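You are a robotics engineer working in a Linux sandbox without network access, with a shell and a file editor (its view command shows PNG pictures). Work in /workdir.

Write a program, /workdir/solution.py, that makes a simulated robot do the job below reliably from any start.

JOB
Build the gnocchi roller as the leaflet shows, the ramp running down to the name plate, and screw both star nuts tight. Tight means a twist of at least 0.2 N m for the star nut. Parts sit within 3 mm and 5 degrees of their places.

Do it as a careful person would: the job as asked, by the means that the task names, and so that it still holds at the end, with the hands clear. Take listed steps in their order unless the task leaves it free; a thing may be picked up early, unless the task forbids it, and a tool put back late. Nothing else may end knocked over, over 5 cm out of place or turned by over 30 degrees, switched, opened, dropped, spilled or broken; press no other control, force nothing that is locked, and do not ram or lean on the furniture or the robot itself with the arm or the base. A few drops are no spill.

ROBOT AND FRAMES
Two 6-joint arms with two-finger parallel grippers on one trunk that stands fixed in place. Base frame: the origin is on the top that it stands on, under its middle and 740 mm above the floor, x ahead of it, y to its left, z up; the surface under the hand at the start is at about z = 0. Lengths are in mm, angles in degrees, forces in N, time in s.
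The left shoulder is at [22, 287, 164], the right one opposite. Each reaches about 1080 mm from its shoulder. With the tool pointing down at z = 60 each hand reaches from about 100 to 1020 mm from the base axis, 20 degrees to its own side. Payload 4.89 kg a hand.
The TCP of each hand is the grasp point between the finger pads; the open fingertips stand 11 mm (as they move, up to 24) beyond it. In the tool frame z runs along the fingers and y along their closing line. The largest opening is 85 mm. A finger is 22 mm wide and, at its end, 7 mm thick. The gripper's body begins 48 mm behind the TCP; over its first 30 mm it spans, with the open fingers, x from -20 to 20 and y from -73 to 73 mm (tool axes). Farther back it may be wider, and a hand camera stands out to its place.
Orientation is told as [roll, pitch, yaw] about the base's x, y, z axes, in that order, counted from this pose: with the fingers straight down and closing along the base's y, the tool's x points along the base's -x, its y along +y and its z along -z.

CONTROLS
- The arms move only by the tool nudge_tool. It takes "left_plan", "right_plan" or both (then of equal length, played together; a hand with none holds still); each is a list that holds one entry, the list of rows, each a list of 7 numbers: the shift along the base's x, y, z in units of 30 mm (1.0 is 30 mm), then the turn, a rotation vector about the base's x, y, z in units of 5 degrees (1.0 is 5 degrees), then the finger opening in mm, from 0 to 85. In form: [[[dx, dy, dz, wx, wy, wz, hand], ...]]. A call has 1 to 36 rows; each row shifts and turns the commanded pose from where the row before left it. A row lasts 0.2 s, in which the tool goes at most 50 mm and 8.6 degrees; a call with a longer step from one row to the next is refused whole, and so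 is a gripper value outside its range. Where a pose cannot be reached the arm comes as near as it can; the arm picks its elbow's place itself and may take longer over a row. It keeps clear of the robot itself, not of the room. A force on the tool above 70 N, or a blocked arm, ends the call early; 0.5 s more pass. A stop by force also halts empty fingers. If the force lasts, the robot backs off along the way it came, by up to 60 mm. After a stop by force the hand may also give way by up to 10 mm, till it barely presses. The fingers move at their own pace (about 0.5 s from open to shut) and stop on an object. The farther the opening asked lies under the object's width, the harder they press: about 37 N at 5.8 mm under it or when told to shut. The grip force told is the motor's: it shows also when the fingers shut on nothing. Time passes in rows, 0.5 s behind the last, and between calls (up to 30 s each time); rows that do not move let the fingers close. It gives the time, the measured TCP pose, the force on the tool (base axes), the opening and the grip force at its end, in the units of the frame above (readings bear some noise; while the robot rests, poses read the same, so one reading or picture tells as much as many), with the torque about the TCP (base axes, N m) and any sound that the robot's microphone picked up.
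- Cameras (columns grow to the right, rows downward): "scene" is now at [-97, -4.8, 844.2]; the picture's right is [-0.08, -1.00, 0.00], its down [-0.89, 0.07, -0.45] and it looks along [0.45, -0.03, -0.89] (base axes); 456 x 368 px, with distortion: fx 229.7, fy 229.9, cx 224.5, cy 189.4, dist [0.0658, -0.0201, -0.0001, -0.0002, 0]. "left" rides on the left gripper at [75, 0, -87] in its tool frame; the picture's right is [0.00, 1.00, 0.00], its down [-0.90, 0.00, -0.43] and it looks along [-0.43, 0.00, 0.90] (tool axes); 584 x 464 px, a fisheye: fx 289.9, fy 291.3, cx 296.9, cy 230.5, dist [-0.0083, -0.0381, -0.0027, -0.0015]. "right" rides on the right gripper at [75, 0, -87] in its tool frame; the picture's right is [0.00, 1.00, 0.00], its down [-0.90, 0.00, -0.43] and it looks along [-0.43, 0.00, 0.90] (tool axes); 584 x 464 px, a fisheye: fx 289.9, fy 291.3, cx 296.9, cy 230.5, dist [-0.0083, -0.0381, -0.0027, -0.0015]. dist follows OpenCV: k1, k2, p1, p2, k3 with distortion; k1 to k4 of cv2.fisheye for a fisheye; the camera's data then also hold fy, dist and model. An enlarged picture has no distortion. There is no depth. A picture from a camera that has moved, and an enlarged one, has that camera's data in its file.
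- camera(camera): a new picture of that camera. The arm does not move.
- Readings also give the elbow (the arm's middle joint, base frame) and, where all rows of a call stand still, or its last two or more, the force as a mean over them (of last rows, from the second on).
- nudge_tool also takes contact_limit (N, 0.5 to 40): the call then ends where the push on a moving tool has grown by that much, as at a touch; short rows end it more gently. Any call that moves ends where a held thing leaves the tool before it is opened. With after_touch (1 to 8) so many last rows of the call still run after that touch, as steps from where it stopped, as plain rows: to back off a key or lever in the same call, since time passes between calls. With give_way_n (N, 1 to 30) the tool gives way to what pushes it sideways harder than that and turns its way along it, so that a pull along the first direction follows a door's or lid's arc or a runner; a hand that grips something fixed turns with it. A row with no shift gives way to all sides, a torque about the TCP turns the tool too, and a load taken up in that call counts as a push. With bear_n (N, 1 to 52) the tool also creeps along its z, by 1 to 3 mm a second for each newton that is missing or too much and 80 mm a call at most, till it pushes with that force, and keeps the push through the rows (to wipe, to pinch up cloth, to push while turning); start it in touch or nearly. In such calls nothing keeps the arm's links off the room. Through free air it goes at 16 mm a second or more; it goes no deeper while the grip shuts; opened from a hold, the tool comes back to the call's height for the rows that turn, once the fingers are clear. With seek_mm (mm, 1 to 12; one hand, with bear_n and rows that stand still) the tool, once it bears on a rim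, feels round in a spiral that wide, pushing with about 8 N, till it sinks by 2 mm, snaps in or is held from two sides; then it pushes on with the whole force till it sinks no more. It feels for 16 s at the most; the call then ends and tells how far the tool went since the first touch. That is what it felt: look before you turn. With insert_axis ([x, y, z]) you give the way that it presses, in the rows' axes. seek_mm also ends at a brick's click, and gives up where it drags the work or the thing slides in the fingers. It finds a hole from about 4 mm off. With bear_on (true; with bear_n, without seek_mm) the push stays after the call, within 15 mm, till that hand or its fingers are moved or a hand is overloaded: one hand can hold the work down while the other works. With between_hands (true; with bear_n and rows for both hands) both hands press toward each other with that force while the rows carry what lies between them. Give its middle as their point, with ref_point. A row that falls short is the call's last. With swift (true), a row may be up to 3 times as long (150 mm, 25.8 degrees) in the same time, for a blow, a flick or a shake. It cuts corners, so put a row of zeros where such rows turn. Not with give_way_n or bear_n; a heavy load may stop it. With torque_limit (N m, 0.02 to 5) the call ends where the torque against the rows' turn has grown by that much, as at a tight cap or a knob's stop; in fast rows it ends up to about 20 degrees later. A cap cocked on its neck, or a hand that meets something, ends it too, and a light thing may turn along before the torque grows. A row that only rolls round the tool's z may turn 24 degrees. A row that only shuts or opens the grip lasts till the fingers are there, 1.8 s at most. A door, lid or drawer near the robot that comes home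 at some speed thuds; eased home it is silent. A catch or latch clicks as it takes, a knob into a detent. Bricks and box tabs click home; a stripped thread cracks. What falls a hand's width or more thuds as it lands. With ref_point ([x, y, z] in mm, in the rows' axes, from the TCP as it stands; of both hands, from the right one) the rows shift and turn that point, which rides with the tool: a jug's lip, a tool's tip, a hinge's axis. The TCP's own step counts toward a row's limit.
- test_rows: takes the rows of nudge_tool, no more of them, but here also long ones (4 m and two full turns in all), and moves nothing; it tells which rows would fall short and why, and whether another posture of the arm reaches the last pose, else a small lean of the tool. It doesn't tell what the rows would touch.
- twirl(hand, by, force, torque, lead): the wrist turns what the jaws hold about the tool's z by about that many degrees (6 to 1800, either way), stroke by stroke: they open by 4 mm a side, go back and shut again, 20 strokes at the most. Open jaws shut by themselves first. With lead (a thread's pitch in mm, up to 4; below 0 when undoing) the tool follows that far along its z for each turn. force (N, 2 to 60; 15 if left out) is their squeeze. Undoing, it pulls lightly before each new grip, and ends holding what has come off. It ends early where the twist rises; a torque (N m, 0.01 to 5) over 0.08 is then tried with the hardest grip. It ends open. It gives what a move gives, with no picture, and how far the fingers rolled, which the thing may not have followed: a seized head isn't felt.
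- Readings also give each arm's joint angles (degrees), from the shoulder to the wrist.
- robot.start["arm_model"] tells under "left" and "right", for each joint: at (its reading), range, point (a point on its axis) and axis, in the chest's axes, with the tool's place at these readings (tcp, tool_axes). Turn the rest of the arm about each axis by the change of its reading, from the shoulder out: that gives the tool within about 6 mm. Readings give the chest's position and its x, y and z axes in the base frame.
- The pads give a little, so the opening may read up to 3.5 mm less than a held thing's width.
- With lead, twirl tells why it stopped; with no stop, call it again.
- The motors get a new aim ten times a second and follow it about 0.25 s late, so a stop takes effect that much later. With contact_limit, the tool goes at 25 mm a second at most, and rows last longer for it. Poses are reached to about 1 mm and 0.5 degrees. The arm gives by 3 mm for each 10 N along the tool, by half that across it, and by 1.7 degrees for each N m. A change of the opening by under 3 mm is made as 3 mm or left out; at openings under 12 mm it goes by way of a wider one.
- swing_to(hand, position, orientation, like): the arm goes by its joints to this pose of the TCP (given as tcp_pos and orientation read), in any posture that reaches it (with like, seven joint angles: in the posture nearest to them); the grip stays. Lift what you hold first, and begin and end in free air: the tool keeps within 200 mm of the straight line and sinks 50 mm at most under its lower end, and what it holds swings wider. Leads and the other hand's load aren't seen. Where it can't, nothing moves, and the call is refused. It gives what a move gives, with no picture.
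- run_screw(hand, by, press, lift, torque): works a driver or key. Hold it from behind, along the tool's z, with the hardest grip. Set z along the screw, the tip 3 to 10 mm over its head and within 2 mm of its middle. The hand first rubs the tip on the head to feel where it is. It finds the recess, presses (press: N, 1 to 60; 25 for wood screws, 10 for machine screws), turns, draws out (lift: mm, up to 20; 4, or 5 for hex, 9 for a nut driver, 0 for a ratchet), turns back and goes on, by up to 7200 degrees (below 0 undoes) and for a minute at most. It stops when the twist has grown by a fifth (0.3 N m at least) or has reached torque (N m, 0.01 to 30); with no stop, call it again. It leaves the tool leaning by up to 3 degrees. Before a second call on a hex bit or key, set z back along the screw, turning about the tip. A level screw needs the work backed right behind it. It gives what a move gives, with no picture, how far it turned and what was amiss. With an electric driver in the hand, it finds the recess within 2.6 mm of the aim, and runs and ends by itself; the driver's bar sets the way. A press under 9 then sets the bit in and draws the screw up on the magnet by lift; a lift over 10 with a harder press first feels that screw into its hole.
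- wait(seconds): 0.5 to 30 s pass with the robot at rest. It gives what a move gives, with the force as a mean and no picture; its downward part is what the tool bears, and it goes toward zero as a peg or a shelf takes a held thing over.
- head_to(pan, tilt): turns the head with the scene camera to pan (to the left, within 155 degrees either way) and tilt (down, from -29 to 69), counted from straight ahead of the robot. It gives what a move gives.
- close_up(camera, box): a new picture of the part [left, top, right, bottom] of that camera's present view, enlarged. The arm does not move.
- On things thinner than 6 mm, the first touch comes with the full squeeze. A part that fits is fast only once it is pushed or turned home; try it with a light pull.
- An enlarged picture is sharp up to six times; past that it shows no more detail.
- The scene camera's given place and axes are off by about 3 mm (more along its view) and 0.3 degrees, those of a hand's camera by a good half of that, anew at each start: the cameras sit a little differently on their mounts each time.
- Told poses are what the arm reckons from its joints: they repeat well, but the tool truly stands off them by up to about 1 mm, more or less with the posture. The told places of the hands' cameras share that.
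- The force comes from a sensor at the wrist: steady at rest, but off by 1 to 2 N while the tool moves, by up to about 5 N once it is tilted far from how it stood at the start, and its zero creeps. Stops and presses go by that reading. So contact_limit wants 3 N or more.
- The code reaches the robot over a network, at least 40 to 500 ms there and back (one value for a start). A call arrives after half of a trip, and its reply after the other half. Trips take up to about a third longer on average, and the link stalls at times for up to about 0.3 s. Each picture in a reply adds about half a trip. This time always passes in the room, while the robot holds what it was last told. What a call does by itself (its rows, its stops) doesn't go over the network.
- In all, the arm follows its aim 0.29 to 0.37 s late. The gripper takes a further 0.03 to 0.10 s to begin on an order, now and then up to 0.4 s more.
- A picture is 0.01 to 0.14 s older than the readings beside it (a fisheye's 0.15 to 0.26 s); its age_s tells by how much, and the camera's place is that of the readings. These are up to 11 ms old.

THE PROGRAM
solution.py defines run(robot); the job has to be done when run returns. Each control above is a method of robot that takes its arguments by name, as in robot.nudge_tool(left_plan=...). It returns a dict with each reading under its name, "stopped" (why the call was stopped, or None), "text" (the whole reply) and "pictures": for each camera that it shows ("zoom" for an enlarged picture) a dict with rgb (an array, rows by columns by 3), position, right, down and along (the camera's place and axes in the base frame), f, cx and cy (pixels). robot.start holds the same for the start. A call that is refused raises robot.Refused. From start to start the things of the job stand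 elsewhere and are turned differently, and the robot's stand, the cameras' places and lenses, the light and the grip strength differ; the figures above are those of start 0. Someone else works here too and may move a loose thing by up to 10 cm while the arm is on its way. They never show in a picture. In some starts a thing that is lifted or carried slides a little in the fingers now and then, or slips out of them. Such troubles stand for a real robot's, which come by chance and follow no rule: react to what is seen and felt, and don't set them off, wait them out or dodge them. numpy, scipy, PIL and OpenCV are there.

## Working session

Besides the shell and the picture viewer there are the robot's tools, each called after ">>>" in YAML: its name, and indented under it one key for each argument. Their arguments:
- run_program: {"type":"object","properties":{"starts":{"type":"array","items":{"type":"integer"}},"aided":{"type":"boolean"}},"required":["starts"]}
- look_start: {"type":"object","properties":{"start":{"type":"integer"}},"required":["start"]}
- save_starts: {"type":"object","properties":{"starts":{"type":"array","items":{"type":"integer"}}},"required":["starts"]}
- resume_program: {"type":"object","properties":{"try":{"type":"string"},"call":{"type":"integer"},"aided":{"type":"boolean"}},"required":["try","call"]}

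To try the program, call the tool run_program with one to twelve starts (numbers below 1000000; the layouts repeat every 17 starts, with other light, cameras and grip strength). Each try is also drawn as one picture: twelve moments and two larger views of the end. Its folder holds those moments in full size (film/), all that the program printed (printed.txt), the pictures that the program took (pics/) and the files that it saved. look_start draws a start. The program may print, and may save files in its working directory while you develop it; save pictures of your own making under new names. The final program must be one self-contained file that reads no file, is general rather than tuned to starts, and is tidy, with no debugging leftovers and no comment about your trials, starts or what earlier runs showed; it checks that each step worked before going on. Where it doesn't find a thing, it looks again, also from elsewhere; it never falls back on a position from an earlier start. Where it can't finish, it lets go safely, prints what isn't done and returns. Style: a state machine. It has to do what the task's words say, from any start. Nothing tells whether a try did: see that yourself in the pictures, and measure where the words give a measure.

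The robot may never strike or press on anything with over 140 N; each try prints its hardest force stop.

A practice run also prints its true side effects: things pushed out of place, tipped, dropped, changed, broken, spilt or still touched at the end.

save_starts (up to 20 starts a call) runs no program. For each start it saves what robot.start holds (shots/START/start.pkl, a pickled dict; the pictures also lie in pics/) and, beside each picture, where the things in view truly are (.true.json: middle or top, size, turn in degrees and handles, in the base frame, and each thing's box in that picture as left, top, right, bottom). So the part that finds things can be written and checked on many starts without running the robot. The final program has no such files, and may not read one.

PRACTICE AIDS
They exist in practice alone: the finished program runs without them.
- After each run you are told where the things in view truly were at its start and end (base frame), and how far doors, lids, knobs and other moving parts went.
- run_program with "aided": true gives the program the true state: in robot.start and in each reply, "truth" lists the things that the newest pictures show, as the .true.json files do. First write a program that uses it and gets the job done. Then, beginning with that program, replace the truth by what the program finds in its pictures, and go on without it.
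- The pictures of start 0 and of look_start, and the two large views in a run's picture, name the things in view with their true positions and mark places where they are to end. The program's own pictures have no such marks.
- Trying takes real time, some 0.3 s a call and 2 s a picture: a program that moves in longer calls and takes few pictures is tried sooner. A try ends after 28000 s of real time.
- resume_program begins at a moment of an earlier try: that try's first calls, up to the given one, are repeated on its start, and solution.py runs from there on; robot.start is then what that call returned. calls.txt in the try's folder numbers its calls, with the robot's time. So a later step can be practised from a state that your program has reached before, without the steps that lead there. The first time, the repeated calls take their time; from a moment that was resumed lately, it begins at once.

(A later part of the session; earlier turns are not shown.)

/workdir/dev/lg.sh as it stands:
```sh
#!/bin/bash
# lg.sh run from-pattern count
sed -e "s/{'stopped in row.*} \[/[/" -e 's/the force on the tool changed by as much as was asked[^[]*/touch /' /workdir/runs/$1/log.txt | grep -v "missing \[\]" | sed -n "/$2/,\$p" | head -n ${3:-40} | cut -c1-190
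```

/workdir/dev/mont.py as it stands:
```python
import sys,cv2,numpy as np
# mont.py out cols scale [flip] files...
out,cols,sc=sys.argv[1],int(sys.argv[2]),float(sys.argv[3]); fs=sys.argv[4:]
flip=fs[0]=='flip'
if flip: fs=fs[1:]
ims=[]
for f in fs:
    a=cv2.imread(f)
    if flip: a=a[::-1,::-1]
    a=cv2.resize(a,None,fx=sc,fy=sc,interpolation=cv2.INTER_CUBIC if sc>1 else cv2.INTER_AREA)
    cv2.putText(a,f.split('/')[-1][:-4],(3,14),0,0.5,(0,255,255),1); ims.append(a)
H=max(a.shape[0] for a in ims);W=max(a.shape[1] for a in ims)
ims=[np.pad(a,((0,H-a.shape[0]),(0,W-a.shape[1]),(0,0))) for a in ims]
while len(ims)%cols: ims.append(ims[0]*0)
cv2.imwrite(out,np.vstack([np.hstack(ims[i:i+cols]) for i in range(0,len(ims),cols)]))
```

```bash
cd /workdir && dev/lg.sh 021_start34 "plan STAND left c38.8" 110
```

```text
  plan STAND left c38.8 w 78.2 open 85.0 85.0 lean 19>55 from [409.0 -142.7 12.8] tilt74 yaw142 to [579.9 -254.0 16.0] tilt0 yaw180
APPROACH t=591 cpu=456 wall=14:40:38 call~237 second side frame
   see d039 side frame d [1.5 -0.1 -3.1 -2.0 -0.0 -1.1] m0.89 e0.91 c0.85 s1.00
   see d040 side frame d [0.2 0.3 -0.2 0.2 0.2 -0.0] m0.91 e0.94 c0.86 s1.00
GRASP t=613 cpu=457 wall=14:40:59 call~242 second side frame
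  gap 78.3
CARRY t=626 cpu=457 wall=14:41:24 call~247 second side frame
SET_DOWN t=634 cpu=457 wall=14:41:45 call~249 second side frame
   hold d041 [0.5 -0.0 1.1 -0.2 -0.5 0.6] m0.66 e0.91 c0.07 s0.91 gap 78.3
   hold d042 [0.1 -0.1 0.0 0.1 0.1 0.1] m0.66 e0.94 c0.03 s0.91 gap 78.3
    ! nudge_tool row 12 (left hand): touch  [567.1 -254.0 98.0] F [0.2 -0.4 0.1] T [0.04, -0.15, 0.04] gap 78.3
    feel short by [-0.3 -0.5 6.0]
RELEASE t=646 cpu=458 wall=14:42:25 call~255 second side frame
VERIFY t=652 cpu=458 wall=14:42:40 call~257 second side frame
   see d043 side frame d [96.9 208.8 -8.3 -35.7 -85.9 -34.6] m0.00 e0.00 c0.00 s0.00
CHOOSE t=652 cpu=493 wall=14:44:12 call~262 second side frame
CHOOSE t=700 cpu=495 wall=14:44:49 call~267 second side frame
  plan STAND left c53.0 w 78.2 open 85.0 85.0 lean 36>55 from [676.8 -45.7 7.8] tilt91 yaw-43 to [579.7 -254.5 16.0] tilt0 yaw-120
APPROACH t=700 cpu=496 wall=14:44:56 call~271 second side frame
   see d044 side frame d [-24.2 38.0 15.4 28.6 101.9 92.1] m0.63 e0.80 c0.25 s1.00
CHOOSE t=709 cpu=654 wall=14:49:08 call~277 second side frame
  plan MOUNT left c3.0 w 16 open 34 34 lean 17>15 from [652.6 -7.7 23.3] tilt32 yaw-135 to [315.1 -11.2 20.2] tilt0 yaw-45
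APPROACH t=709 cpu=655 wall=14:50:13 call~279 second side frame
   see d045 side frame d [125.1 -82.6 61.8 105.3 101.8 8.9] m0.55 e0.81 c0.16 s0.30
CHOOSE t=778 cpu=732 wall=14:52:30 call~285 second side frame
CHOOSE t=829 cpu=733 wall=14:53:05 call~288 second side frame
  plan LAY left c64.2 w 16 open 34 34 lean 47>40 from [777.7 -90.4 85.0] tilt174 yaw-135 to [542.5 -275.8 60.8] tilt95 yaw120
APPROACH t=829 cpu=734 wall=14:53:10 call~290 second side frame
   see d046 side frame d [2.5 -1.5 0.0 0.3 0.7 -0.1] m0.61 e0.73 c0.33 s1.00
   see d047 side frame d [-6.5 -1.2 -0.9 0.3 -0.0 0.3] m0.63 e0.70 c0.46 s1.00
GRASP t=903 cpu=983 wall=15:00:52 call~303 second side frame
  SETBACK the fingers shut to 5 mm instead of 16
  gap 5.1
RECOVER t=981 cpu=983 wall=15:01:13 call~310 second side frame
SURVEY t=987 cpu=984 wall=15:01:20 call~312 second side frame
   note star nut [528.5 -42.7 20.5] tilt82 yaw57 m0.66 moved 60
   note side frame [580.2 -291.8 16.2] tilt0 yaw-180 m0.27 
   note side frame [535.6 -289.7 16.4] tilt0 yaw70 m0.19 
   note side frame [273.2 393.6 85.0] tilt176 yaw135 m0.45 
   d048 missing ['side frame']
FIND t=993 cpu=1169 wall=15:04:52 call~322 second side frame
   note side frame [494.6 -289.7 16.2] tilt0 yaw110 m0.02 
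   note side frame [253.5 -208.8 91.4] tilt177 yaw-136 m0.50 
   d049 missing ['side frame']
   note side frame [579.4 -291.4 14.3] tilt0 yaw0 m0.23 
   note side frame [539.2 -276.3 15.3] tilt0 yaw76 m0.17 
   note side frame [566.6 -255.7 19.5] tilt84 yaw-22 m0.35 
   d050 missing ['side frame']
   note side frame [429.5 -200.9 16.9] tilt0 yaw135 m0.56 
CHOOSE t=1115 cpu=1389 wall=15:11:20 call~342 second side frame
  plan MOUNT left c2.3 w 16 open 34 34 lean 0>0 from [429.5 -200.9 16.9] tilt0 yaw135 to [315.1 -11.2 20.2] tilt0 yaw135
APPROACH t=1115 cpu=1389 wall=15:12:01 call~344 second side frame
   see d052 side frame d [25.9 21.6 45.2 68.8 -67.6 -1.1] m0.56 e0.80 c0.02 s0.97
CHOOSE t=1153 cpu=1497 wall=15:14:52 call~350 second side frame
CHOOSE t=1223 cpu=1498 wall=15:15:51 call~353 second side frame
  plan LAY left c59.8 w 16 open 34 34 lean 7>5 from [455.5 -179.2 62.0] tilt96 yaw135 to [615.9 -233.5 60.8] tilt95 yaw120
APPROACH t=1223 cpu=1499 wall=15:16:02 call~357 second side frame
   see d053 side frame d [-2.6 -4.2 4.5 5.1 -3.8 -0.2] m0.56 e0.80 c0.02 s0.97
   see d054 side frame d [-90.3 70.4 91.4 70.3 -29.8 32.6] m0.41 e0.39 c0.93 s0.14
CHOOSE t=1298 cpu=1717 wall=15:22:36 call~369 second side frame
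CHOOSE t=1368 cpu=1718 wall=15:23:54 call~372 second side frame
  plan LAY left c65.3 w 16 open 34 34 lean 28>55 from [362.6 -113.0 158.0] tilt176 yaw178 to [542.9 -275.9 60.8] tilt95 yaw-60
APPROACH t=1368 cpu=1720 wall=15:24:02 call~376 second side frame
   see d055 side frame d [-23.7 -19.5 -49.8 96.6 -42.8 -37.0] m0.63 e0.70 c0.48 s0.95
CHOOSE t=1377 cpu=1853 wall=15:27:42 call~382 second side frame
  plan STAND left c48.2 w 16 open 34 34 lean 19>60 from [338.9 -132.6 108.1] tilt79 yaw134 to [579.6 -254.7 16.0] tilt0 yaw-0
APPROACH t=1377 cpu=1853 wall=15:28:45 call~384 second side frame
   see d056 side frame d [80.0 82.5 8.0 19.1 30.2 -175.5] m0.60 e0.65 c0.50 s1.00
CHOOSE t=1447 cpu=2000 wall=15:32:33 call~390 second side frame
CHOOSE t=1515 cpu=2003 wall=15:33:42 call~391 second side frame
INSPECT t=1515 cpu=2006 wall=15:33:45 call~391 second side frame
   see d057 side frame d [-25.2 -20.5 -93.9 -65.7 63.5 1.8] m0.66 e0.69 c0.59 s0.53
MAKE_ROOM t=1558 cpu=2043 wall=15:35:23 call~395 second side frame
INSPECT t=1558 cpu=2043 wall=15:35:23 call~395 second side frame
   see d058 side frame d [-9.0 -9.4 -2.7 -6.8 6.7 -1.0] m0.84 e0.93 c0.62 s0.43
MAKE_ROOM t=1571 cpu=2047 wall=15:35:50 call~399 second side frame
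INSPECT t=1571 cpu=2047 wall=15:35:50 call~399 second side frame
   see d059 side frame d [0.0 0.3 -0.1 0.1 -0.2 0.1] m0.84 e0.93 c0.61 s0.41
MAKE_ROOM t=1584 cpu=2050 wall=15:36:18 call~403 second side frame
INSPECT t=1584 cpu=2050 wall=15:36:18 call~403 second side frame
  SETBACK there is no way to handle the side frame
GIVE_UP t=1584 cpu=2050 wall=15:36:18 call~403 second side frame
```

```bash
cd /workdir && dev/lg.sh 021_start27 "DROP" 36; dev/lg.sh 021_start31 "DROP second" 75
```

```text
    DROP ramp row 18 of 41 [425.4 -116.9 182.7]
RECOVER t=110 cpu=50 wall=14:10:49 call~55 ramp
SURVEY t=115 cpu=50 wall=14:10:55 call~57 ramp
   note ramp [435.0 -123.6 4.0] tilt0 yaw-114 m0.76 moved 151
CHOOSE t=120 cpu=56 wall=14:11:14 call~67 ramp
  plan MOUNT left c2.7 w 54 open 72 72 lean 0>0 from [435.0 -123.6 4.0] tilt0 yaw-114 to [356.0 3.8 20.0] tilt0 yaw136
APPROACH t=120 cpu=56 wall=14:11:22 call~71 ramp
   see d009 ramp d [-10.9 5.2 -0.7 1.2 1.5 1.3] m0.75 e0.66 c0.96 s0.89
   see d010 ramp d [0.0 0.6 0.1 -0.1 -0.0 0.0] m0.75 e0.66 c0.95 s0.89
GRASP t=137 cpu=233 wall=14:20:23 call~76 ramp
  gap 54.0
CARRY t=179 cpu=234 wall=14:20:48 call~83 ramp
INSERT t=194 cpu=234 wall=14:21:33 call~86 ramp
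   hold d011 [2.0 0.2 -13.9 -0.1 -0.4 -0.2] m0.80 e0.84 c0.71 s0.61 gap 54.0
   base d012 [-1.0 -0.9 -0.7 0.4 -0.0 -0.3] m0.88 s0.56 to go [2.1 1.9 -143.0 -0.6 0.2 0.2]
  SETBACK the hand would not fit at the place with the part held so
RECOVER t=194 cpu=234 wall=14:21:35 call~87 ramp
  SETBACK there is no place for the part that is held
RECOVER t=196 cpu=237 wall=14:21:43 call~88 ramp
  SETBACK there is no place for the part that is held
RECOVER t=200 cpu=239 wall=14:21:57 call~89 ramp
  SETBACK there is no place for the part that is held
RECOVER t=204 cpu=242 wall=14:22:10 call~90 ramp
  SETBACK there is no place for the part that is held
RECOVER t=208 cpu=245 wall=14:22:24 call~91 ramp
  SETBACK there is no place for the part that is held
RECOVER t=212 cpu=247 wall=14:22:37 call~92 ramp
  SETBACK there is no place for the part that is held
RECOVER t=216 cpu=250 wall=14:22:53 call~93 ramp
  SETBACK there is no place for the part that is held
RECOVER t=220 cpu=252 wall=14:23:06 call~94 ramp
  SETBACK there is no place for the part that is held
RECOVER t=224 cpu=255 wall=14:23:18 call~95 ramp
  SETBACK there is no place for the part that is held
RECOVER t=227 cpu=258 wall=14:23:31 call~96 ramp
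  SETBACK there is no place for the part that is held
    DROP second side frame row 18 of 21 [421.8 54.5 224.4]
RECOVER t=971 cpu=320 wall=14:50:50 call~523 second side frame
SURVEY t=975 cpu=320 wall=14:50:56 call~525 second side frame
   note side frame [371.0 -19.2 183.4] tilt175 yaw86 m0.76 moved 173
CHOOSE t=980 cpu=328 wall=14:51:19 call~535 second side frame
  plan LAY right c51.3 w 16 open 34 34 lean 50>40 from [371.0 -19.2 183.4] tilt175 yaw86 to [413.3 -168.4 60.8] tilt95 yaw60
APPROACH t=980 cpu=329 wall=14:51:34 call~539 second side frame
   see d083 side frame d [-17.7 -256.0 -98.7 64.8 -39.9 67.4] m0.59 e0.54 c0.73 s0.61
CHOOSE t=994 cpu=420 wall=14:54:01 call~545 second side frame
  plan STAND right c38.8 w 16 open 34 34 lean 58>60 from [353.4 -275.2 84.7] tilt113 yaw-180 to [430.2 -289.6 16.0] tilt0 yaw30
APPROACH t=994 cpu=421 wall=14:54:52 call~549 second side frame
   see d084 side frame d [-6.1 10.3 0.1 0.5 -3.7 -0.2] m0.76 e0.84 c0.56 s0.88
   see d085 side frame d [3.1 2.9 0.8 -2.0 2.1 0.7] m0.70 e0.72 c0.66 s1.00
GRASP t=1062 cpu=478 wall=14:56:42 call~554 second side frame
  SETBACK the fingers shut to 7 mm instead of 16
  gap 6.8
RECOVER t=1100 cpu=478 wall=14:56:54 call~558 second side frame
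SURVEY t=1105 cpu=478 wall=14:57:03 call~560 second side frame
   note side frame [772.4 47.8 86.0] tilt177 yaw90 m0.57 moved 549
CHOOSE t=1110 cpu=549 wall=14:58:28 call~570 second side frame
INSPECT t=1110 cpu=551 wall=14:58:30 call~570 second side frame
  SETBACK there is no way to handle the side frame
RECOVER t=1143 cpu=551 wall=14:59:12 call~571 second side frame
SURVEY t=1143 cpu=551 wall=14:59:12 call~571 second side frame
CHOOSE t=1144 cpu=554 wall=14:59:22 call~581 second side frame
INSPECT t=1144 cpu=557 wall=14:59:25 call~581 second side frame
  SETBACK there is no way to handle the side frame
RECOVER t=1152 cpu=557 wall=14:59:35 call~582 second side frame
SURVEY t=1152 cpu=557 wall=14:59:35 call~582 second side frame
CHOOSE t=1154 cpu=559 wall=14:59:44 call~592 second side frame
INSPECT t=1154 cpu=562 wall=14:59:46 call~592 second side frame
  SETBACK there is no way to handle the side frame
RECOVER t=1162 cpu=562 wall=15:00:00 call~593 second side frame
SURVEY t=1162 cpu=562 wall=15:00:00 call~593 second side frame
CHOOSE t=1163 cpu=564 wall=15:00:11 call~603 second side frame
INSPECT t=1163 cpu=567 wall=15:00:13 call~603 second side frame
  SETBACK there is no way to handle the side frame
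GIVE_UP t=1171 cpu=567 wall=15:00:28 call~604 second side frame
```

```bash
cd /workdir && rm -f view/a.png; python3 dev/mont.py view/a.png 3 0.75 runs/021_start34/d04[0-6]*.jpg runs/021_start34/d05[289]*.jpg runs/021_start31/d08[34]*.jpg; python3 -c "
import cv2; print(cv2.imread('view/a.png').shape)"; cat src/d_view.py
```

```text
(1752, 1314, 3)


# ---------------------------------------------------------------- pictures

# Mean and spread of each paint's tint (against the table's) and brightness, as View.tint gives them.
PAINTS = {
    "table": ((0.0, 0.0, -0.35), (0.025, 0.04, 0.45)),
    "board": ((-0.045, -0.005, -0.1), (0.025, 0.04, 0.4)),
    "cream": ((-0.11, -0.12, 0.0), (0.04, 0.07, 0.45)),
    "paper": ((-0.19, -0.29, -0.05), (0.035, 0.05, 0.4)),
    "wood": ((0.16, 0.17, -0.5), (0.05, 0.09, 0.5)),
    "brown": ((0.22, -0.01, -1.05), (0.08, 0.11, 0.4)),
    "teal": ((-0.7, -0.26, -0.8), (0.17, 0.07, 0.6)),
    "black": ((-0.17, -0.27, -1.25), (0.07, 0.12, 0.42)),
    "red": ((0.8, -0.12, -0.8), (0.2, 0.1, 0.4)),
}
EDGE_BINS = 8
TABLE_MIDDLE, TABLE_REACH = np.array([380.0, 0.0, 0.0]), 620.0


def camera_pose(picture):
    pose = shift(*picture["position"])
    pose[:3, :3] = Rotation.from_matrix(np.c_[picture["right"], picture["down"], picture["along"]]).as_matrix()
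    return pose


class Camera:
    """A camera's lens, how it truly sits against its told place, and the tint that the table has in it."""

    def __init__(self, robot, name):
        self.robot, self.name = robot, name
        self.lens = robot.start["pictures"][name]
        self.correction = np.eye(4)
        self.table_tint = np.array([0.18, 0.33])

    def pixels(self, pose, points):
        """Where points lie in the plain, distorted picture taken from a pose."""
        local, k = apply(inv(pose), points), self.lens["dist"]
        flat = np.hypot(local[:, 0], local[:, 1]) + 1e-9
        if self.lens["model"] == "fisheye":
            off_axis = np.arctan2(flat, local[:, 2])
        else:
            off_axis = np.minimum(flat / np.maximum(local[:, 2], 1), 1.6)
        radius = off_axis * (1 + k[0] * off_axis ** 2 + k[1] * off_axis ** 4)
        return local[:, :2] * (radius / flat * self.lens["f"])[:, None] + [self.lens["cx"], self.lens["cy"]]

    def zoom(self, boxes):
        limits = np.tile(self.lens["rgb"].shape[1::-1], 2)
        boxes = np.clip(np.round(boxes), 0, limits).astype(int).tolist()
        return View([self.robot.close_up(camera=self.name, box=box)["pictures"]["zoom"] for box in boxes], self)

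    def balance(self, view):
        """Takes the commonest tint near the expected one for the table's."""
        points = TABLE_MIDDLE + lattice(200, 350, 8)
        tints = view.pick(view.tint, view.project(points[view.shows(points)]))[:, :2]
        for width in (3, 2, 1, 1, 1) * (len(tints) > 100):
            weights = np.exp(-np.square((tints - self.table_tint) / [0.04, 0.06] / width).sum(1))
            self.table_tint = np.average(tints, axis=0, weights=weights + 1e-9)


class View:
    """Enlarged pictures from one place of a camera, joined, with the robot's own body masked out."""

    def __init__(self, pictures, camera):
        self.camera, self.told = camera, camera_pose(pictures[0])
        self.correct(camera.correction)
        self.focal = max(picture["f"] for picture in pictures)
        spans = np.array([[(np.array(corner) - [p["cx"], p["cy"]]) / p["f"] * self.focal
                           for corner in ((0, 0), p["rgb"].shape[1::-1])] for p in pictures])
        self.centre = -spans[:, 0].min(0)
        self.size = np.round(spans[:, 1].max(0) + self.centre).astype(int)
        self.rgb = np.zeros((self.size[1], self.size[0], 3), np.uint8)
        self.open = np.zeros(self.rgb.shape[:2], np.uint8)
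        for picture, span in zip(pictures, spans):
            scale = self.focal / picture["f"]
            warp = np.c_[scale * np.eye(2), span[0] + self.centre]
            piece = cv2.warpAffine(picture["rgb"], warp, self.size, borderMode=cv2.BORDER_REPLICATE)
            covered = cv2.warpAffine(np.ones(picture["rgb"].shape[:2], np.uint8), warp, self.size) > 0
            shared = covered & (self.open > 0)
            if shared.sum() > 500:
                piece = cv2.convertScaleAbs(piece, alpha=self.rgb[shared].mean() / piece[shared].mean())
            self.rgb[covered], self.open[covered] = piece[covered], 1
        self.open = cv2.erode(self.open, np.ones((7, 7)), borderValue=0)
        self.tone = cv2.GaussianBlur(np.sqrt(self.rgb.astype(np.float32) + 4), (0, 0), 0.9)
        self.edge_cache = {}

    def correct(self, correction):
        self.pose = self.told @ correction
        self.eye = self.pose[:3, 3]

    def local(self, points):
        return (points - self.eye) @ self.pose[:3, :3]

    def project(self, points):
        local = self.local(points)
        return local[..., :2] / np.maximum(local[..., 2:], 1) * self.focal + self.centre

    def pick(self, image, pixels):
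        """The image's values at these pixels, those of its border where they lie outside."""
        column = (pixels[..., 0] + 0.5).astype(np.int32).clip(0, self.size[0] - 1)
        row = (pixels[..., 1] + 0.5).astype(np.int32).clip(0, self.size[1] - 1)
        return image[row, column]

    def shows(self, points):
        return self.pick(self.open, self.project(points)) > 0

    def mask(self, corner_sets, margin):
        """Masks out convex bodies, each given by its corners."""
        for corners in corner_sets:
            depth = self.local(corners)[:, 2]
            if depth.min() > 5:
                outline = cv2.convexHull(self.project(corners).clip(-2e4, 2e4).astype(np.int32))
                cv2.fillConvexPoly(self.open, outline, 0)
                cv2.polylines(self.open, [outline], True, 0, int(2 * margin * self.focal / depth.mean()) + 3)

    def without(self, corner_sets):
        """This view with more bodies masked out."""
        other = copy.copy(self)
        other.open, other.paints = self.open.copy(), self.paints
        other.mask(corner_sets, 0.5)
        return other

    def tint(self):
        """Red against green and green against blue, as logarithms, and the brightness likewise."""
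        light = 2 * np.log(cv2.GaussianBlur(self.tone, (0, 0), 0.8))
        brightness = light.mean(2)
        brightness -= np.percentile(brightness[self.open > 0], 80) if self.open.any() else 0
        return np.dstack([light[..., 0] - light[..., 1], light[..., 1] - light[..., 2], brightness])

    def paints(self):
        """For each paint, how likely each pixel shows it."""
        tint = self.tint - np.float32([*self.camera.table_tint, 0])
        paints = {}
        for name, (mean, spread) in PAINTS.items():
            misfit = np.square((tint - np.float32(mean)) / np.float32(spread)) @ np.float32([1 / 6] * 3)
            paints[name] = ((1 + misfit) ** -4.5 / np.prod(spread)).astype(np.float16)
        total = sum(paints.values(), np.full(tint.shape[:2], 0.3, np.float32))
        for odds in paints.values():
            odds /= total
        paints["cream"] = paints["cream"] + paints["paper"] * (self.rgb[..., :2].min(2) > 225)
        return paints

    def edge_maps(self, spread):
        """For each direction, how clear an edge lies within so many pixels of each pixel."""
        if not self.edge_cache:
            dx, dy = (cv2.Sobel(self.tone, cv2.CV_32F, *order, scale=1 / 8) for order in ((1, 0), (0, 1)))
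            a, b = (dx * dx - dy * dy).sum(2), 2 * (dx * dy).sum(2)
            strength = np.sqrt(np.hypot(a, b))
            clear = np.clip((strength - 0.04 - 2 * np.median(strength)) / 0.25, 0, 1)
            self.edge_cache[0] = np.array([np.uint8(255 * clear * np.clip(
                (a * np.cos(angle) + b * np.sin(angle)) / (strength ** 2 + 1e-9) * 4 - 2.4, 0, 1))
                for angle in np.float32(np.arange(EDGE_BINS) * 2 * np.pi / EDGE_BINS)])
        if spread not in self.edge_cache:
            for stale in list(self.edge_cache)[1:-1]:
                del self.edge_cache[stale]
            size = (2 * spread + 1,) * 2
            self.edge_cache[spread] = np.array([cv2.blur(cv2.dilate(layer, np.ones(size)), size)
                                                for layer in self.edge_cache[0]])
        return self.edge_cache[spread]


# ---------------------------------------------------------------- fitting a model to a picture

@dataclass
class Sighting:
    """A fitted pose: what share of the model is in view, and what shares of the edges and of the colours
    in view the picture bears out."""
    pose: np.ndarray
    seen: float
    edges: float
    colour: float

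    @property
    def match(self):
        return 0.7 * self.edges + 0.3 * self.colour

    @property
    def merit(self):
        return self.match * min(1.0, 0.6 + self.seen)


def unhidden(points, view, others):
    return view.shows(points) & ~others.hides(points + 1.5 * unit(view.eye - points), view.eye, 0.3)


def edges_in_view(shape, pose, view, others):
    shown = shape.edges_seen(apply(inv(pose), view.eye))
    return shown[unhidden(apply(pose, shape.edge_points[shown]), view, others)]


def match_edges(shape, shown, pose, view, reach):
    """For model edge points: the way across the edge, how far the picture's edge lies that way (within
    reach), how clear it is, the length that each point stands for, and the size of a pixel there."""
    points = apply(pose, shape.edge_points[shown])
    sight = points - view.eye
    across = np.cross(unit(sight), shape.edge_ways[shown] @ pose[:3, :3].T)
    lengths = shape.edge_lengths[shown] * np.linalg.norm(across, axis=1)
    across = unit(across)
    pixels = view.project(points)
    tangents = unit(view.project(points + 0.1 * np.cross(across, unit(sight))) - pixels)
    normals = np.c_[-tangents[:, 1], tangents[:, 0]]
    gain = np.einsum("ij,ij->i", view.project(points + 0.1 * across) - pixels, normals) / 0.1
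    normals *= np.sign(gain)[:, None]
    pixel = 1 / np.maximum(np.abs(gain), 1e-3)
    span = max(reach / np.median(pixel), 2.0)
    steps = np.arange(-np.ceil(span) - 1, np.ceil(span) + 1.5)
    grid = (pixels[:, None] + steps[:, None] * normals[:, None]).astype(np.float32)
    profile = sum(cv2.remap(view.tone, grid + np.float32(k * tangents[:, None]), None, cv2.INTER_LINEAR,
                            borderMode=cv2.BORDER_REPLICATE) for k in (-3, -1.5, 0, 1.5, 3)) / 5
    slope = np.linalg.norm(np.diff(profile, axis=1), axis=2)
    steps = steps[:-1] + 0.5
    peaks = (slope[:, 1:-1] >= slope[:, :-2]) & (slope[:, 1:-1] > slope[:, 2:])
    merit = peaks * np.sqrt(np.clip(slope[:, 1:-1] - 0.06, 0, 0.6)) * np.exp(-(steps[1:-1] / span) ** 2)
    best, rows = merit.argmax(1) + 1, np.arange(len(points))
    before, peak, after = slope[rows, best - 1], slope[rows, best], slope[rows, best + 1]
    offsets = steps[best] + 0.5 * (before - after) / np.minimum(before - 2 * peak + after, -1e-6)
    clear = (merit.max(1) > 0) * np.clip((peak - 0.08) / 0.2, 0, 1)
    return points, across, np.clip(offsets, -span - 1, span + 1) * pixel, clear, lengths, pixel


def edge_equations(shape, shown, pose, view, reach, frame):
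    """Normal equations for a small motion of the shape, taken in the given frame."""
    points, across, offsets, clear, lengths, pixel = match_edges(shape, shown, pose, view, reach)
    ways = across @ frame[:3, :3]
    rows = np.c_[ways, np.radians(np.cross(apply(inv(frame), points), ways))]
    spread = 0.3 * reach + 0.3 * pixel
    weights = clear * lengths / 4 / (spread ** 2 + pixel ** 2 / 4) / (1 + (offsets / spread) ** 2) ** 1.5
    return rows.T @ (rows * weights[:, None]), rows.T @ (weights * offsets)


def fit(shape, pose, view, others, slack, axes=np.eye(4), reaches=(5, 3, 2, 1.2, 0.8, 0.6)):
    """Moves a pose till the shape's edges lie on those in the picture. Slack tells how unsure the pose is,
    as shifts along and turns about the given axes, through the shape's middle."""
    frame = shift(*apply(pose, shape.middle) - axes[:3, 3]) @ axes
    stiffness = 1 / np.square(slack)
    start, moved, shown, shown_at = pose, np.zeros(6), None, None
    for reach in np.repeat(reaches, 2):
        if shown is None or np.abs(moved - shown_at).max() > 2:
            shown, shown_at = edges_in_view(shape, pose, view, others), moved
        if len(shown) < 8:
            break
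        matrix, vector = edge_equations(shape, shown, pose, view, reach, frame @ shift(*moved[:3]))
        step = np.linalg.solve(matrix + np.diag(stiffness), vector - stiffness * moved)
        moved = untwist(shift(*moved[:3] + step[:3]) @ turn(step[3:]) @ turn(moved[3:]))
        pose = frame @ twist(moved) @ inv(frame) @ start
    return judge(shape, pose, view, others)


def calibrate(sightings, shape, pose, others, camera_slack, slack):
    """Finds how a camera truly sits, together with the pose of a thing, from pairs of a view and the
    pose that the thing seems to have in it."""
    stiffness, moved = 20 / np.square(np.r_[camera_slack, slack]), np.zeros(12)
    for _ in range(3):
        matrix, vector = np.diag(stiffness), -stiffness * moved
        for view, seeming in sightings:
            shown = edges_in_view(shape, seeming, view, others)
            weights, pulls = edge_equations(shape, shown, seeming, view, 0.8, view.pose)
            link = inv(view.told @ twist(moved[:6])) @ pose @ twist(moved[6:])
            carried = np.array([untwist(link @ twist(axis / 100) @ inv(link)) * 100 for axis in np.eye(6)])
            chain, error = np.c_[-np.eye(6), carried.T], untwist(inv(view.pose) @ seeming @ inv(link))
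            matrix, vector = matrix + chain.T @ weights @ chain, vector + chain.T @ (pulls + weights @ error)
        moved = moved + np.linalg.solve(matrix, vector)
    return twist(moved[:6]), pose @ twist(moved[6:])


def judge(shape, pose, view, others):
    """How well the picture bears out a pose."""
    eye = apply(inv(pose), view.eye)
    facing = shape.edges_seen(eye)
    shown = facing[unhidden(apply(pose, shape.edge_points[facing]), view, others)]
    if len(shown) < 8:
        return Sighting(pose, 0.0, 0.0, 0.0)
    _, _, offsets, clear, lengths, pixel = match_edges(shape, shown, pose, view, 0.8)
    edges = np.average(clear * np.exp(-(offsets / (0.45 + 0.7 * pixel)) ** 2), weights=lengths + 1e-6)
    skin = shape.skin_seen(eye)
    skin = skin[(shape.skin_colours[skin] != "steel") & unhidden(apply(pose, shape.skin_points[skin]), view, others)]
    colours = paint_at(view, shape.skin_colours[skin], view.project(apply(pose, shape.skin_points[skin])))
    return Sighting(pose, len(shown) / len(facing), edges, colours.mean() if len(skin) else 0.0)


def paint_at(view, colours, pixels):
    """How well these pixels (..., point, 2) show the colours that the points should have."""
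    values = np.zeros(pixels.shape[:-1], np.float32)
    for colour in set(colours):
        values[..., colours == colour] = view.pick(view.paints[colour], pixels[..., colours == colour, :])
    return values


def some(indices, count):
    return indices[(np.arange(min(count, len(indices))) * 0.6180339 % 1 * len(indices)).astype(int)]


def rate_shifts(shape, pose, shifts, view, others, step):
    """A rough merit for each shift of a pose; step is the distance between neighbouring shifts."""
    middle = shift(*np.median(shifts, axis=0)) @ pose
    eye = apply(inv(middle), view.eye)
    edges = some(edges_in_view(shape, middle, view, others), 90)
    skin = shape.skin_seen(eye)
    skin = some(skin[shape.skin_colours[skin] != "steel"], 60)
    skin = skin[unhidden(apply(middle, shape.skin_points[skin]), view, others)]
    if len(edges) < 12 or len(skin) < 6:
        return np.zeros(len(shifts))
    points = apply(middle, shape.edge_points[edges])
    ways = view.project(points + shape.edge_ways[edges] @ pose[:3, :3].T) - view.project(points)
    bins = np.round((np.arctan2(ways[:, 1], ways[:, 0]) / np.pi + 0.5) * EDGE_BINS).astype(int) % EDGE_BINS
    maps = view.edge_maps(int(np.clip(0.5 * step * view.focal / np.linalg.norm(eye - shape.middle), 1, 8)))
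    pixels = view.project(apply(pose, shape.edge_points[edges]) + shifts[:, None]).round().astype(np.int32)
    clear = maps[bins, pixels[..., 1].clip(0, view.size[1] - 1), pixels[..., 0].clip(0, view.size[0] - 1)]
    pixels = view.project(apply(pose, shape.skin_points[skin]) + shifts[:, None])
    colours = paint_at(view, shape.skin_colours[skin], pixels)
    return 0.6 / 255 * np.average(clear, axis=1, weights=np.hypot(*ways.T)) + 0.4 * colours.mean(1)
```

View /workdir/view/a.png

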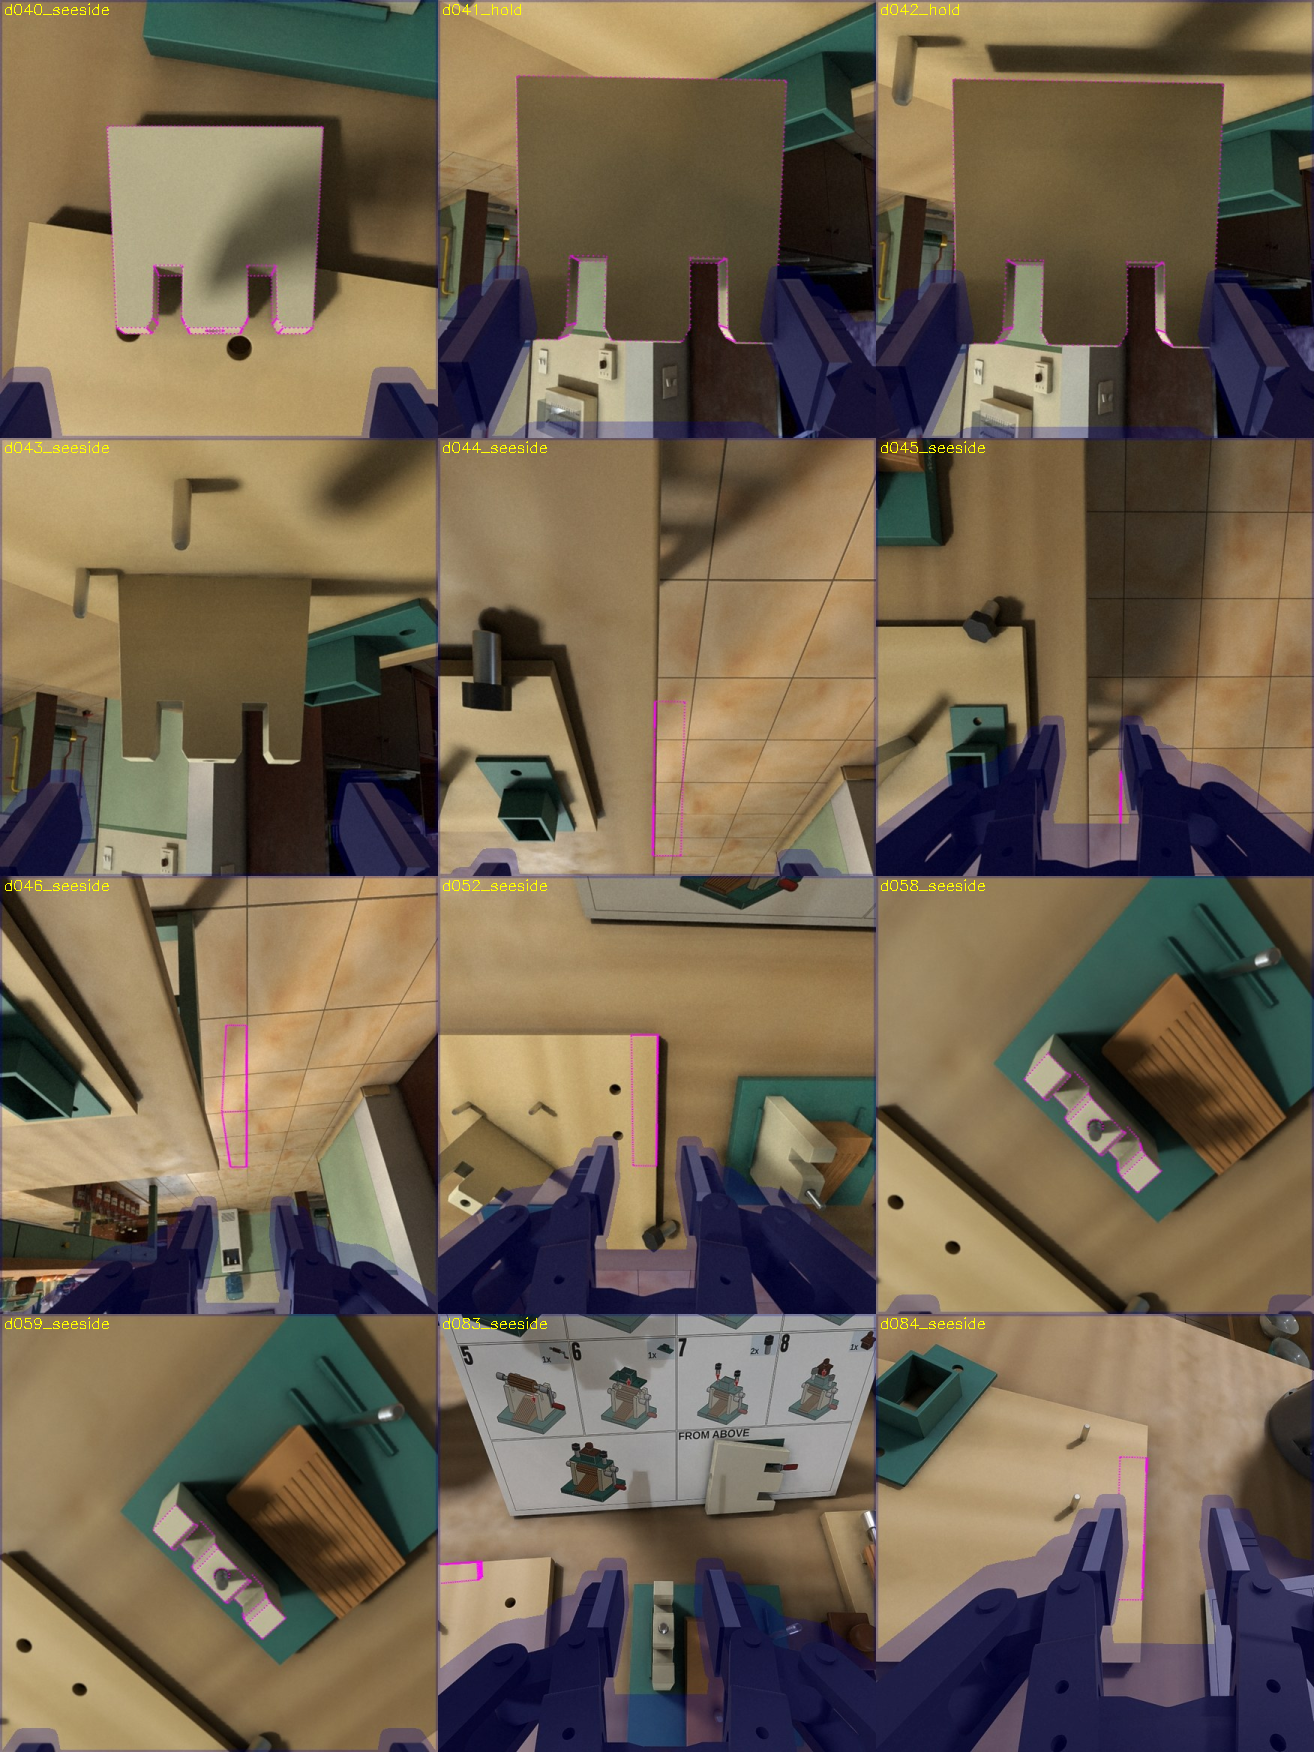

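```bash
cd /workdir && cat dev/t_stock.py && cat dev/dbg.py && cat src/a_geom.py
```

```text
# t_stock.py [patterns]: first stock-taking on the saved head views
exec(open('/workdir/dev/snap.py').read())
from multiprocessing import Pool
def head_view(run,call,s):
    Z=zooms(run); cs=[c for c in sorted(Z) if c<=call][-9:]; files=iter([Z[c] for c in cs])
    st=dict(s['start']); st['pictures']={k:dict(p,rgb=np.zeros(p['rgb'],np.uint8)) for k,p in st['pictures'].items()}
    class R(Stub):
        start=st
        def close_up(s,**k): return {'pictures':{'zoom':pic(next(files))}}
    b=Body(R()); b.eye=s['eye']
    for c,(a,t) in zip((b.camera,*[h.camera for h in b.hands]),s['cams']): c.correction,c.table_tint=a,t
    for h in b.hands: h.pose=PARKS[h.name]
    return b.survey()
def first(run):
    for c in calls(run):
        s=pickle.load(open('/workdir/runs/%s/snap%04d.pkl'%(run,c),'rb'))
        if s['state'] in('CHOOSE','FIND') and s['plain']['calibrated']: return c,s
def one(run):
    c,s=first(run); v=head_view(run,c,s); w=World(); w.base.pose=s['things'][0][1]; t0=time.process_time(); w.take_stock(v)
    old=[(n,p) for n,p,_ in s['things'] if p is not None]
    out=[]
    for t in (w.leaflet,*w.boards,*w.parts):
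        if t.pose is None: out.append(' -- '); continue
        same=any(n==t.kind.name and t.kind.apart(t.pose,p)<12 for n,p in old)
        out.append('%3.0f%s'%(100*t.clarity,' ' if same else '*'))
    cv2.imwrite('/tmp/stock_%s.jpg'%run,draw(v,[(t.shape,t.pose,'%s %.2f'%(t.kind.name,t.clarity)) for t in w.standing(w.mast)]))
    return '%s %s %.0fs'%(run,''.join(out),time.process_time()-t0)
if __name__=='__main__':
    runs=[d.split('/')[-2] for p in (sys.argv[1:] or ['01[3459]*']) for d in sorted(glob.glob('/workdir/runs/%s/snap0000.pkl'%p))]
    runs=[r for r in runs if first(r)]
    print(' '*12+'leaf brd brd ramp fr  fr  pl  cr  hop nut nut push')
    with Pool(2) as P:
        for r in P.imap(one,runs): print(r,flush=True)


import pickle
np.set_printoptions(precision=2,suppress=True,linewidth=200)
def draw(view,items,others=Hulls()):
    im=view.rgb[:,:,::-1].copy(); im[view.open==0]=im[view.open==0]//4*3+np.array([40,0,0],np.uint8)
    for shape,pose,*txt in items:
        idx=edges_in_view(shape,pose,view,others)
        for q in view.project(apply(pose,shape.edge_points[idx])): cv2.circle(im,tuple((q*16).astype(int)),6,(255,0,255),-1,cv2.LINE_AA,4)
        if txt: cv2.putText(im,txt[0],tuple(view.project(pose[None,:3,3])[0].clip(10,view.size-30).astype(int)),0,0.5,(0,255,255),1)
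    return im
"""Builds the gnocchi roller: ramp, side frames, rollers, hopper, star nuts and dough pusher.

Parts are found by matching solid models to the camera pictures. Each part is measured in the
fingers and against the base before it is set in. A state machine takes the leaflet's steps.
Lengths are in mm, angles in degrees, forces in N; poses are 4 x 4 matrices in the base frame.
"""
import collections
import copy
import enum
import functools
import heapq
import itertools
import re
from dataclasses import dataclass

import cv2
import numpy as np
from scipy.ndimage import maximum_filter1d
from scipy.spatial import ConvexHull, cKDTree
from scipy.spatial.transform import Rotation


# ---------------------------------------------------------------- poses

X, Y, UP = np.eye(3)


def shift(x=0.0, y=0.0, z=0.0):
    pose = np.eye(4)
    pose[:3, 3] = x, y, z
    return pose


def turn(vector):
    pose = np.eye(4)
    pose[:3, :3] = Rotation.from_rotvec(vector, degrees=True).as_matrix()
    return pose


def rot_x(angle):
    return turn([angle, 0, 0])


def rot_y(angle):
    return turn([0, angle, 0])


def rot_z(angle):
    return turn([0, 0, angle])


def inv(pose):
    out = np.eye(4)
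    out[:3, :3] = pose[:3, :3].T
    out[:3, 3] = -pose[:3, :3].T @ pose[:3, 3]
    return out


def apply(pose, points):
    return np.asarray(points, float) @ pose[:3, :3].T + pose[:3, 3]


def unit(vectors):
    vectors = np.asarray(vectors, float)
    return vectors / (np.linalg.norm(vectors, axis=-1, keepdims=True) + 1e-12)


def rotvec(pose):
    return Rotation.from_matrix(pose[:3, :3]).as_rotvec(degrees=True)


def twist(six):
    """The small motion with shift six[:3] and rotation vector six[3:]."""
    return shift(*six[:3]) @ turn(six[3:])


def untwist(pose):
    return np.r_[pose[:3, 3], rotvec(pose)]


def heading(vector):
    return float(np.degrees(np.arctan2(vector[1], vector[0])))


def angle_between(a, b):
    return float(np.degrees(np.arccos(np.clip(unit(a) @ unit(b), -1, 1))))


def aligning(a, b):
    """The shortest turn that takes direction a to direction b."""
    return turn(unit(np.cross(a, b)) * angle_between(a, b))


def lifted(pose, height):
    return shift(z=height) @ pose


def backed(pose, distance):
    """A tool pose, drawn back along the fingers."""
    return pose @ shift(z=-distance)


def between(a, b):
    """The distance and the angle from one pose to another."""
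    return np.linalg.norm(a[:3, 3] - b[:3, 3]), np.linalg.norm(rotvec(inv(a) @ b))


def levelled(pose):
    """The pose of something that stands flat on the table."""
    return shift(*pose[:2, 3]) @ rot_z(heading(pose[:2, 0]))


# ---------------------------------------------------------------- solid models

def circle(radius, count=24):
    angles = np.arange(count) * 2 * np.pi / count
    return radius * np.c_[np.cos(angles), np.sin(angles)]


def rectangle(x, y):
    return np.array([[-x, -y], [x, -y], [x, y], [-x, y]], float)


def lattice(half_x, half_y, step):
    """Points (x, y, 0) that cover a rectangle round the origin, row by row."""
    xs, ys = (np.arange(-(half // step), half // step + 1) * step for half in (half_x, half_y))
    return np.stack(np.meshgrid(xs, ys, [0.0], indexing="ij"), -1).reshape(-1, 3)


def level(outline, z):
    return np.c_[outline, np.full(len(outline), float(z))]


Solid = collections.namedtuple("Solid", "normals offsets middle radius corners")


class Hulls:
    """A set of convex solids, for lines of sight and for clearances."""

    def __init__(self, solids=()):
        self.solids = list(solids)

    def add(self, corners):
        planes = ConvexHull(corners).equations
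        planes = planes[np.unique(planes.round(4), axis=0, return_index=True)[1]]
        middle = (corners.min(0) + corners.max(0)) / 2
        radius = np.linalg.norm(corners - middle, axis=1).max()
        self.solids.append(Solid(planes[:, :3], planes[:, 3], middle, radius, corners))

    def moved(self, pose):
        out = Hulls()
        for normals, offsets, middle, radius, corners in self.solids:
            normals = normals @ pose[:3, :3].T
            out.solids.append(Solid(normals, offsets - normals @ pose[:3, 3], apply(pose, middle), radius,
                                    apply(pose, corners)))
        return out

    def __add__(self, other):
        return Hulls(self.solids + other.solids)

    def hides(self, points, eye, margin=-0.2):
        """Which points are hidden from the eye."""
        hidden = np.zeros(len(points), bool)
        sight = eye - points
        length = np.einsum("ij,ij->i", sight, sight)
        for normals, offsets, middle, radius, _ in self.solids:
            share = np.clip(np.einsum("ij,ij->i", middle - points, sight) / length, 0, 1)
            miss = np.linalg.norm(points + share[:, None] * sight - middle, axis=1)
            near = np.flatnonzero((miss < radius + abs(margin)) & ~hidden)
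            if len(near):
                height = points[near] @ normals.T + offsets - margin
                slope = sight[near] @ normals.T
                slope[np.abs(slope) < 1e-9] = 1e-9
                cross = -height / slope
                enter = np.where(slope < 0, cross, 0).max(1).clip(0)
                leave = np.where(slope > 0, cross, 1).min(1).clip(None, 1)
                hidden[near] = enter < leave
        return hidden

    def distance(self, points, reach=30.0):
        """Each point's distance to the nearest solid, up to reach and never overrated; below 0 inside."""
        gap = np.full(len(points), reach)
        x, y, z = np.ascontiguousarray(points.T)
        low, high = points.min(0) - reach, points.max(0) + reach
        for solid in self.solids:
            a, b = solid.corners.min(0), solid.corners.max(0)
            if np.all(a < high) and np.all(b > low):
                a, b = a - reach, b + reach
                near = np.flatnonzero((z < b[2]) & (z > a[2]) & (x < b[0]) & (x > a[0]) & (y < b[1]) & (y > a[1]))
                if len(near):
                    gap[near] = np.minimum(gap[near], (points[near] @ solid.normals.T + solid.offsets).max(1))
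        return gap


class Shape:
    """A rigid thing: its edges for matching, its skin for colours, its hulls for clearances."""

    def __init__(self):
        self.hulls = Hulls()
        self.lines = []
        self.faces = []
        self.emphasis = 1.0    # how much the edges that are added next count in a match

    def line(self, a, b, sides=None):
        """An edge; with the two faces' normals it shows only where it is the outline."""
        self.lines.append(np.r_[a, b, np.zeros(6) if sides is None else np.r_[sides[0], sides[1]], self.emphasis])

    def loop(self, corners):
        for a, b in zip(corners, np.roll(corners, -1, 0)):
            self.line(a, b)

    def loft(self, low, high, colour, place=np.eye(4), smooth=False, rims=(True, True), solid=True):
        """The body between two anticlockwise outlines."""
        low, high = apply(place, low), apply(place, high)
        next_low, next_high = np.roll(low, -1, 0), np.roll(high, -1, 0)
        normals = unit(np.cross(next_low - low + next_high - high, high - low + next_high - next_low))
        for i in range(len(low)):
            self.line(low[i], high[i], (normals[i - 1], normals[i]) if smooth else None)
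        for outline, shown in zip((low, high), rims):
            if shown:
                self.loop(outline)
        if solid:
            self.hulls.add(np.r_[low, high])
            for i in range(len(low)):
                self.faces.append((low[i], next_low[i], next_high[i], high[i], colour))
            for outline in (low[::-1], high):
                middle = outline.mean(0)
                self.faces += [(a, b, middle, middle, colour) for a, b in zip(outline, np.roll(outline, -1, 0))]

    def prism(self, outline, z0, z1, colour, place=np.eye(4), **options):
        self.loft(level(outline, z0), level(outline, z1), colour, place, **options)

    def core(self, outline, z0, z1, colour, place=np.eye(4)):
        """A convex piece of a body whose edges are drawn apart."""
        count = len(self.lines)
        self.prism(outline, z0, z1, colour, place)
        del self.lines[count:]

    def cone(self, r0, r1, z0, z1, colour, place=np.eye(4), rims=(True, True)):
        self.loft(level(circle(r0), z0), level(circle(r1), z1), colour, place, smooth=True, rims=rims)

    def lathe(self, profile, colour):
        """A round, convex body from its (radius, z) pairs; only its outline shows."""
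        for (r0, z0), (r1, z1) in zip(profile, profile[1:]):
            self.cone(r0, r1, z0, z1, colour, rims=(False, False))
        slopes = [(0, -1)] + [(z1 - z0, r0 - r1) for (r0, z0), (r1, z1) in zip(profile, profile[1:])] + [(0, 1)]
        for (radius, z), below, above in zip(profile, slopes, slopes[1:]):
            ring = level(circle(radius), z)
            for a, b in zip(ring, np.roll(ring, -1, 0)):
                outward = unit((a + b) * [1, 1, 0])
                self.line(a, b, [unit(out * outward + up * UP) for out, up in (below, above)])

    def bore(self, radius, x, y, z):
        self.loop(level(circle(radius, 16) + [x, y], z))

    def finish(self, spacing=1.6, skin_spacing=4.0):
        lines = np.array(self.lines)
        lengths = np.linalg.norm(lines[:, 3:6] - lines[:, :3], axis=1) * lines[:, 12]
        counts = np.maximum(1, np.round(lengths / spacing)).astype(int)
        shares = np.concatenate([(np.arange(n) + 0.5) / n for n in counts])
        picked = np.repeat(lines, counts, axis=0)
        self.edge_points = picked[:, :3] + shares[:, None] * (picked[:, 3:6] - picked[:, :3])
        self.edge_ways = unit(picked[:, 3:6] - picked[:, :3])
        self.edge_sides = picked[:, 6:12].reshape(-1, 2, 3)
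        self.edge_lengths = np.repeat(lengths / counts, counts)
        quads = np.array([face[:4] for face in self.faces])
        areas = np.cross(quads[:, 2] - quads[:, 0], quads[:, 3] - quads[:, 1]) / 2
        total = np.cumsum(np.linalg.norm(areas, axis=1))
        count = int(total[-1] / skin_spacing ** 2)
        which = np.searchsorted(total, (np.arange(count) + 0.5) * total[-1] / count)
        u, v = (np.arange(count) * 0.7549 % 1)[:, None], (np.arange(count) * 0.5698 % 1)[:, None]
        a, b, c, d = quads[which].transpose(1, 0, 2)
        v = np.where(np.all(c == d, axis=1, keepdims=True), 1 - np.sqrt(v), v)
        points = (a + u * (b - a)) * (1 - v) + (d + u * (c - d)) * v
        normals = unit(areas[which])
        outside = self.hulls.distance(points + 0.3 * normals) > 0
        self.skin_points, self.skin_normals = points[outside], normals[outside]
        self.skin_colours = np.array([face[4] for face in self.faces])[which][outside]
        self.points = np.r_[self.skin_points, self.edge_points[~self.edge_sides.any(axis=(1, 2))]]
        self.corners = quads.reshape(-1, 3)
        self.corners = self.corners[ConvexHull(self.corners).vertices]
        self.middle = (self.corners.min(0) + self.corners.max(0)) / 2
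        self.radius = np.linalg.norm(self.corners - self.middle, axis=1).max()
        return self

    def carrying(self, other, place):
        """This shape with another on it, of whose edges every third point counts."""
        both, few, spin = copy.copy(self), slice(None, None, 3), place[:3, :3].T
        both.hulls = self.hulls + other.hulls.moved(place)
        for name, more in dict(
                points=apply(place, other.points), edge_points=apply(place, other.edge_points[few]),
                edge_ways=other.edge_ways[few] @ spin, edge_sides=other.edge_sides[few] @ spin,
                edge_lengths=other.edge_lengths[few], skin_points=apply(place, other.skin_points),
                skin_normals=other.skin_normals @ spin, skin_colours=other.skin_colours).items():
            setattr(both, name, np.concatenate([getattr(self, name), more]))
        return both

    def edges_seen(self, eye):
        """Indices of the edge points that show from an eye given in the shape's own frame."""
        facing = np.einsum("ijk,ik->ij", self.edge_sides, eye - self.edge_points)
        shown = np.flatnonzero(facing[:, 0] * facing[:, 1] <= 0)
        return shown[~self.hulls.hides(self.edge_points[shown], eye)]

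    def skin_seen(self, eye):
        shown = np.flatnonzero(np.einsum("ij,ij->i", self.skin_normals, unit(eye - self.skin_points)) > 0.25)
        return shown[~self.hulls.hides(self.skin_points[shown], eye)]
```

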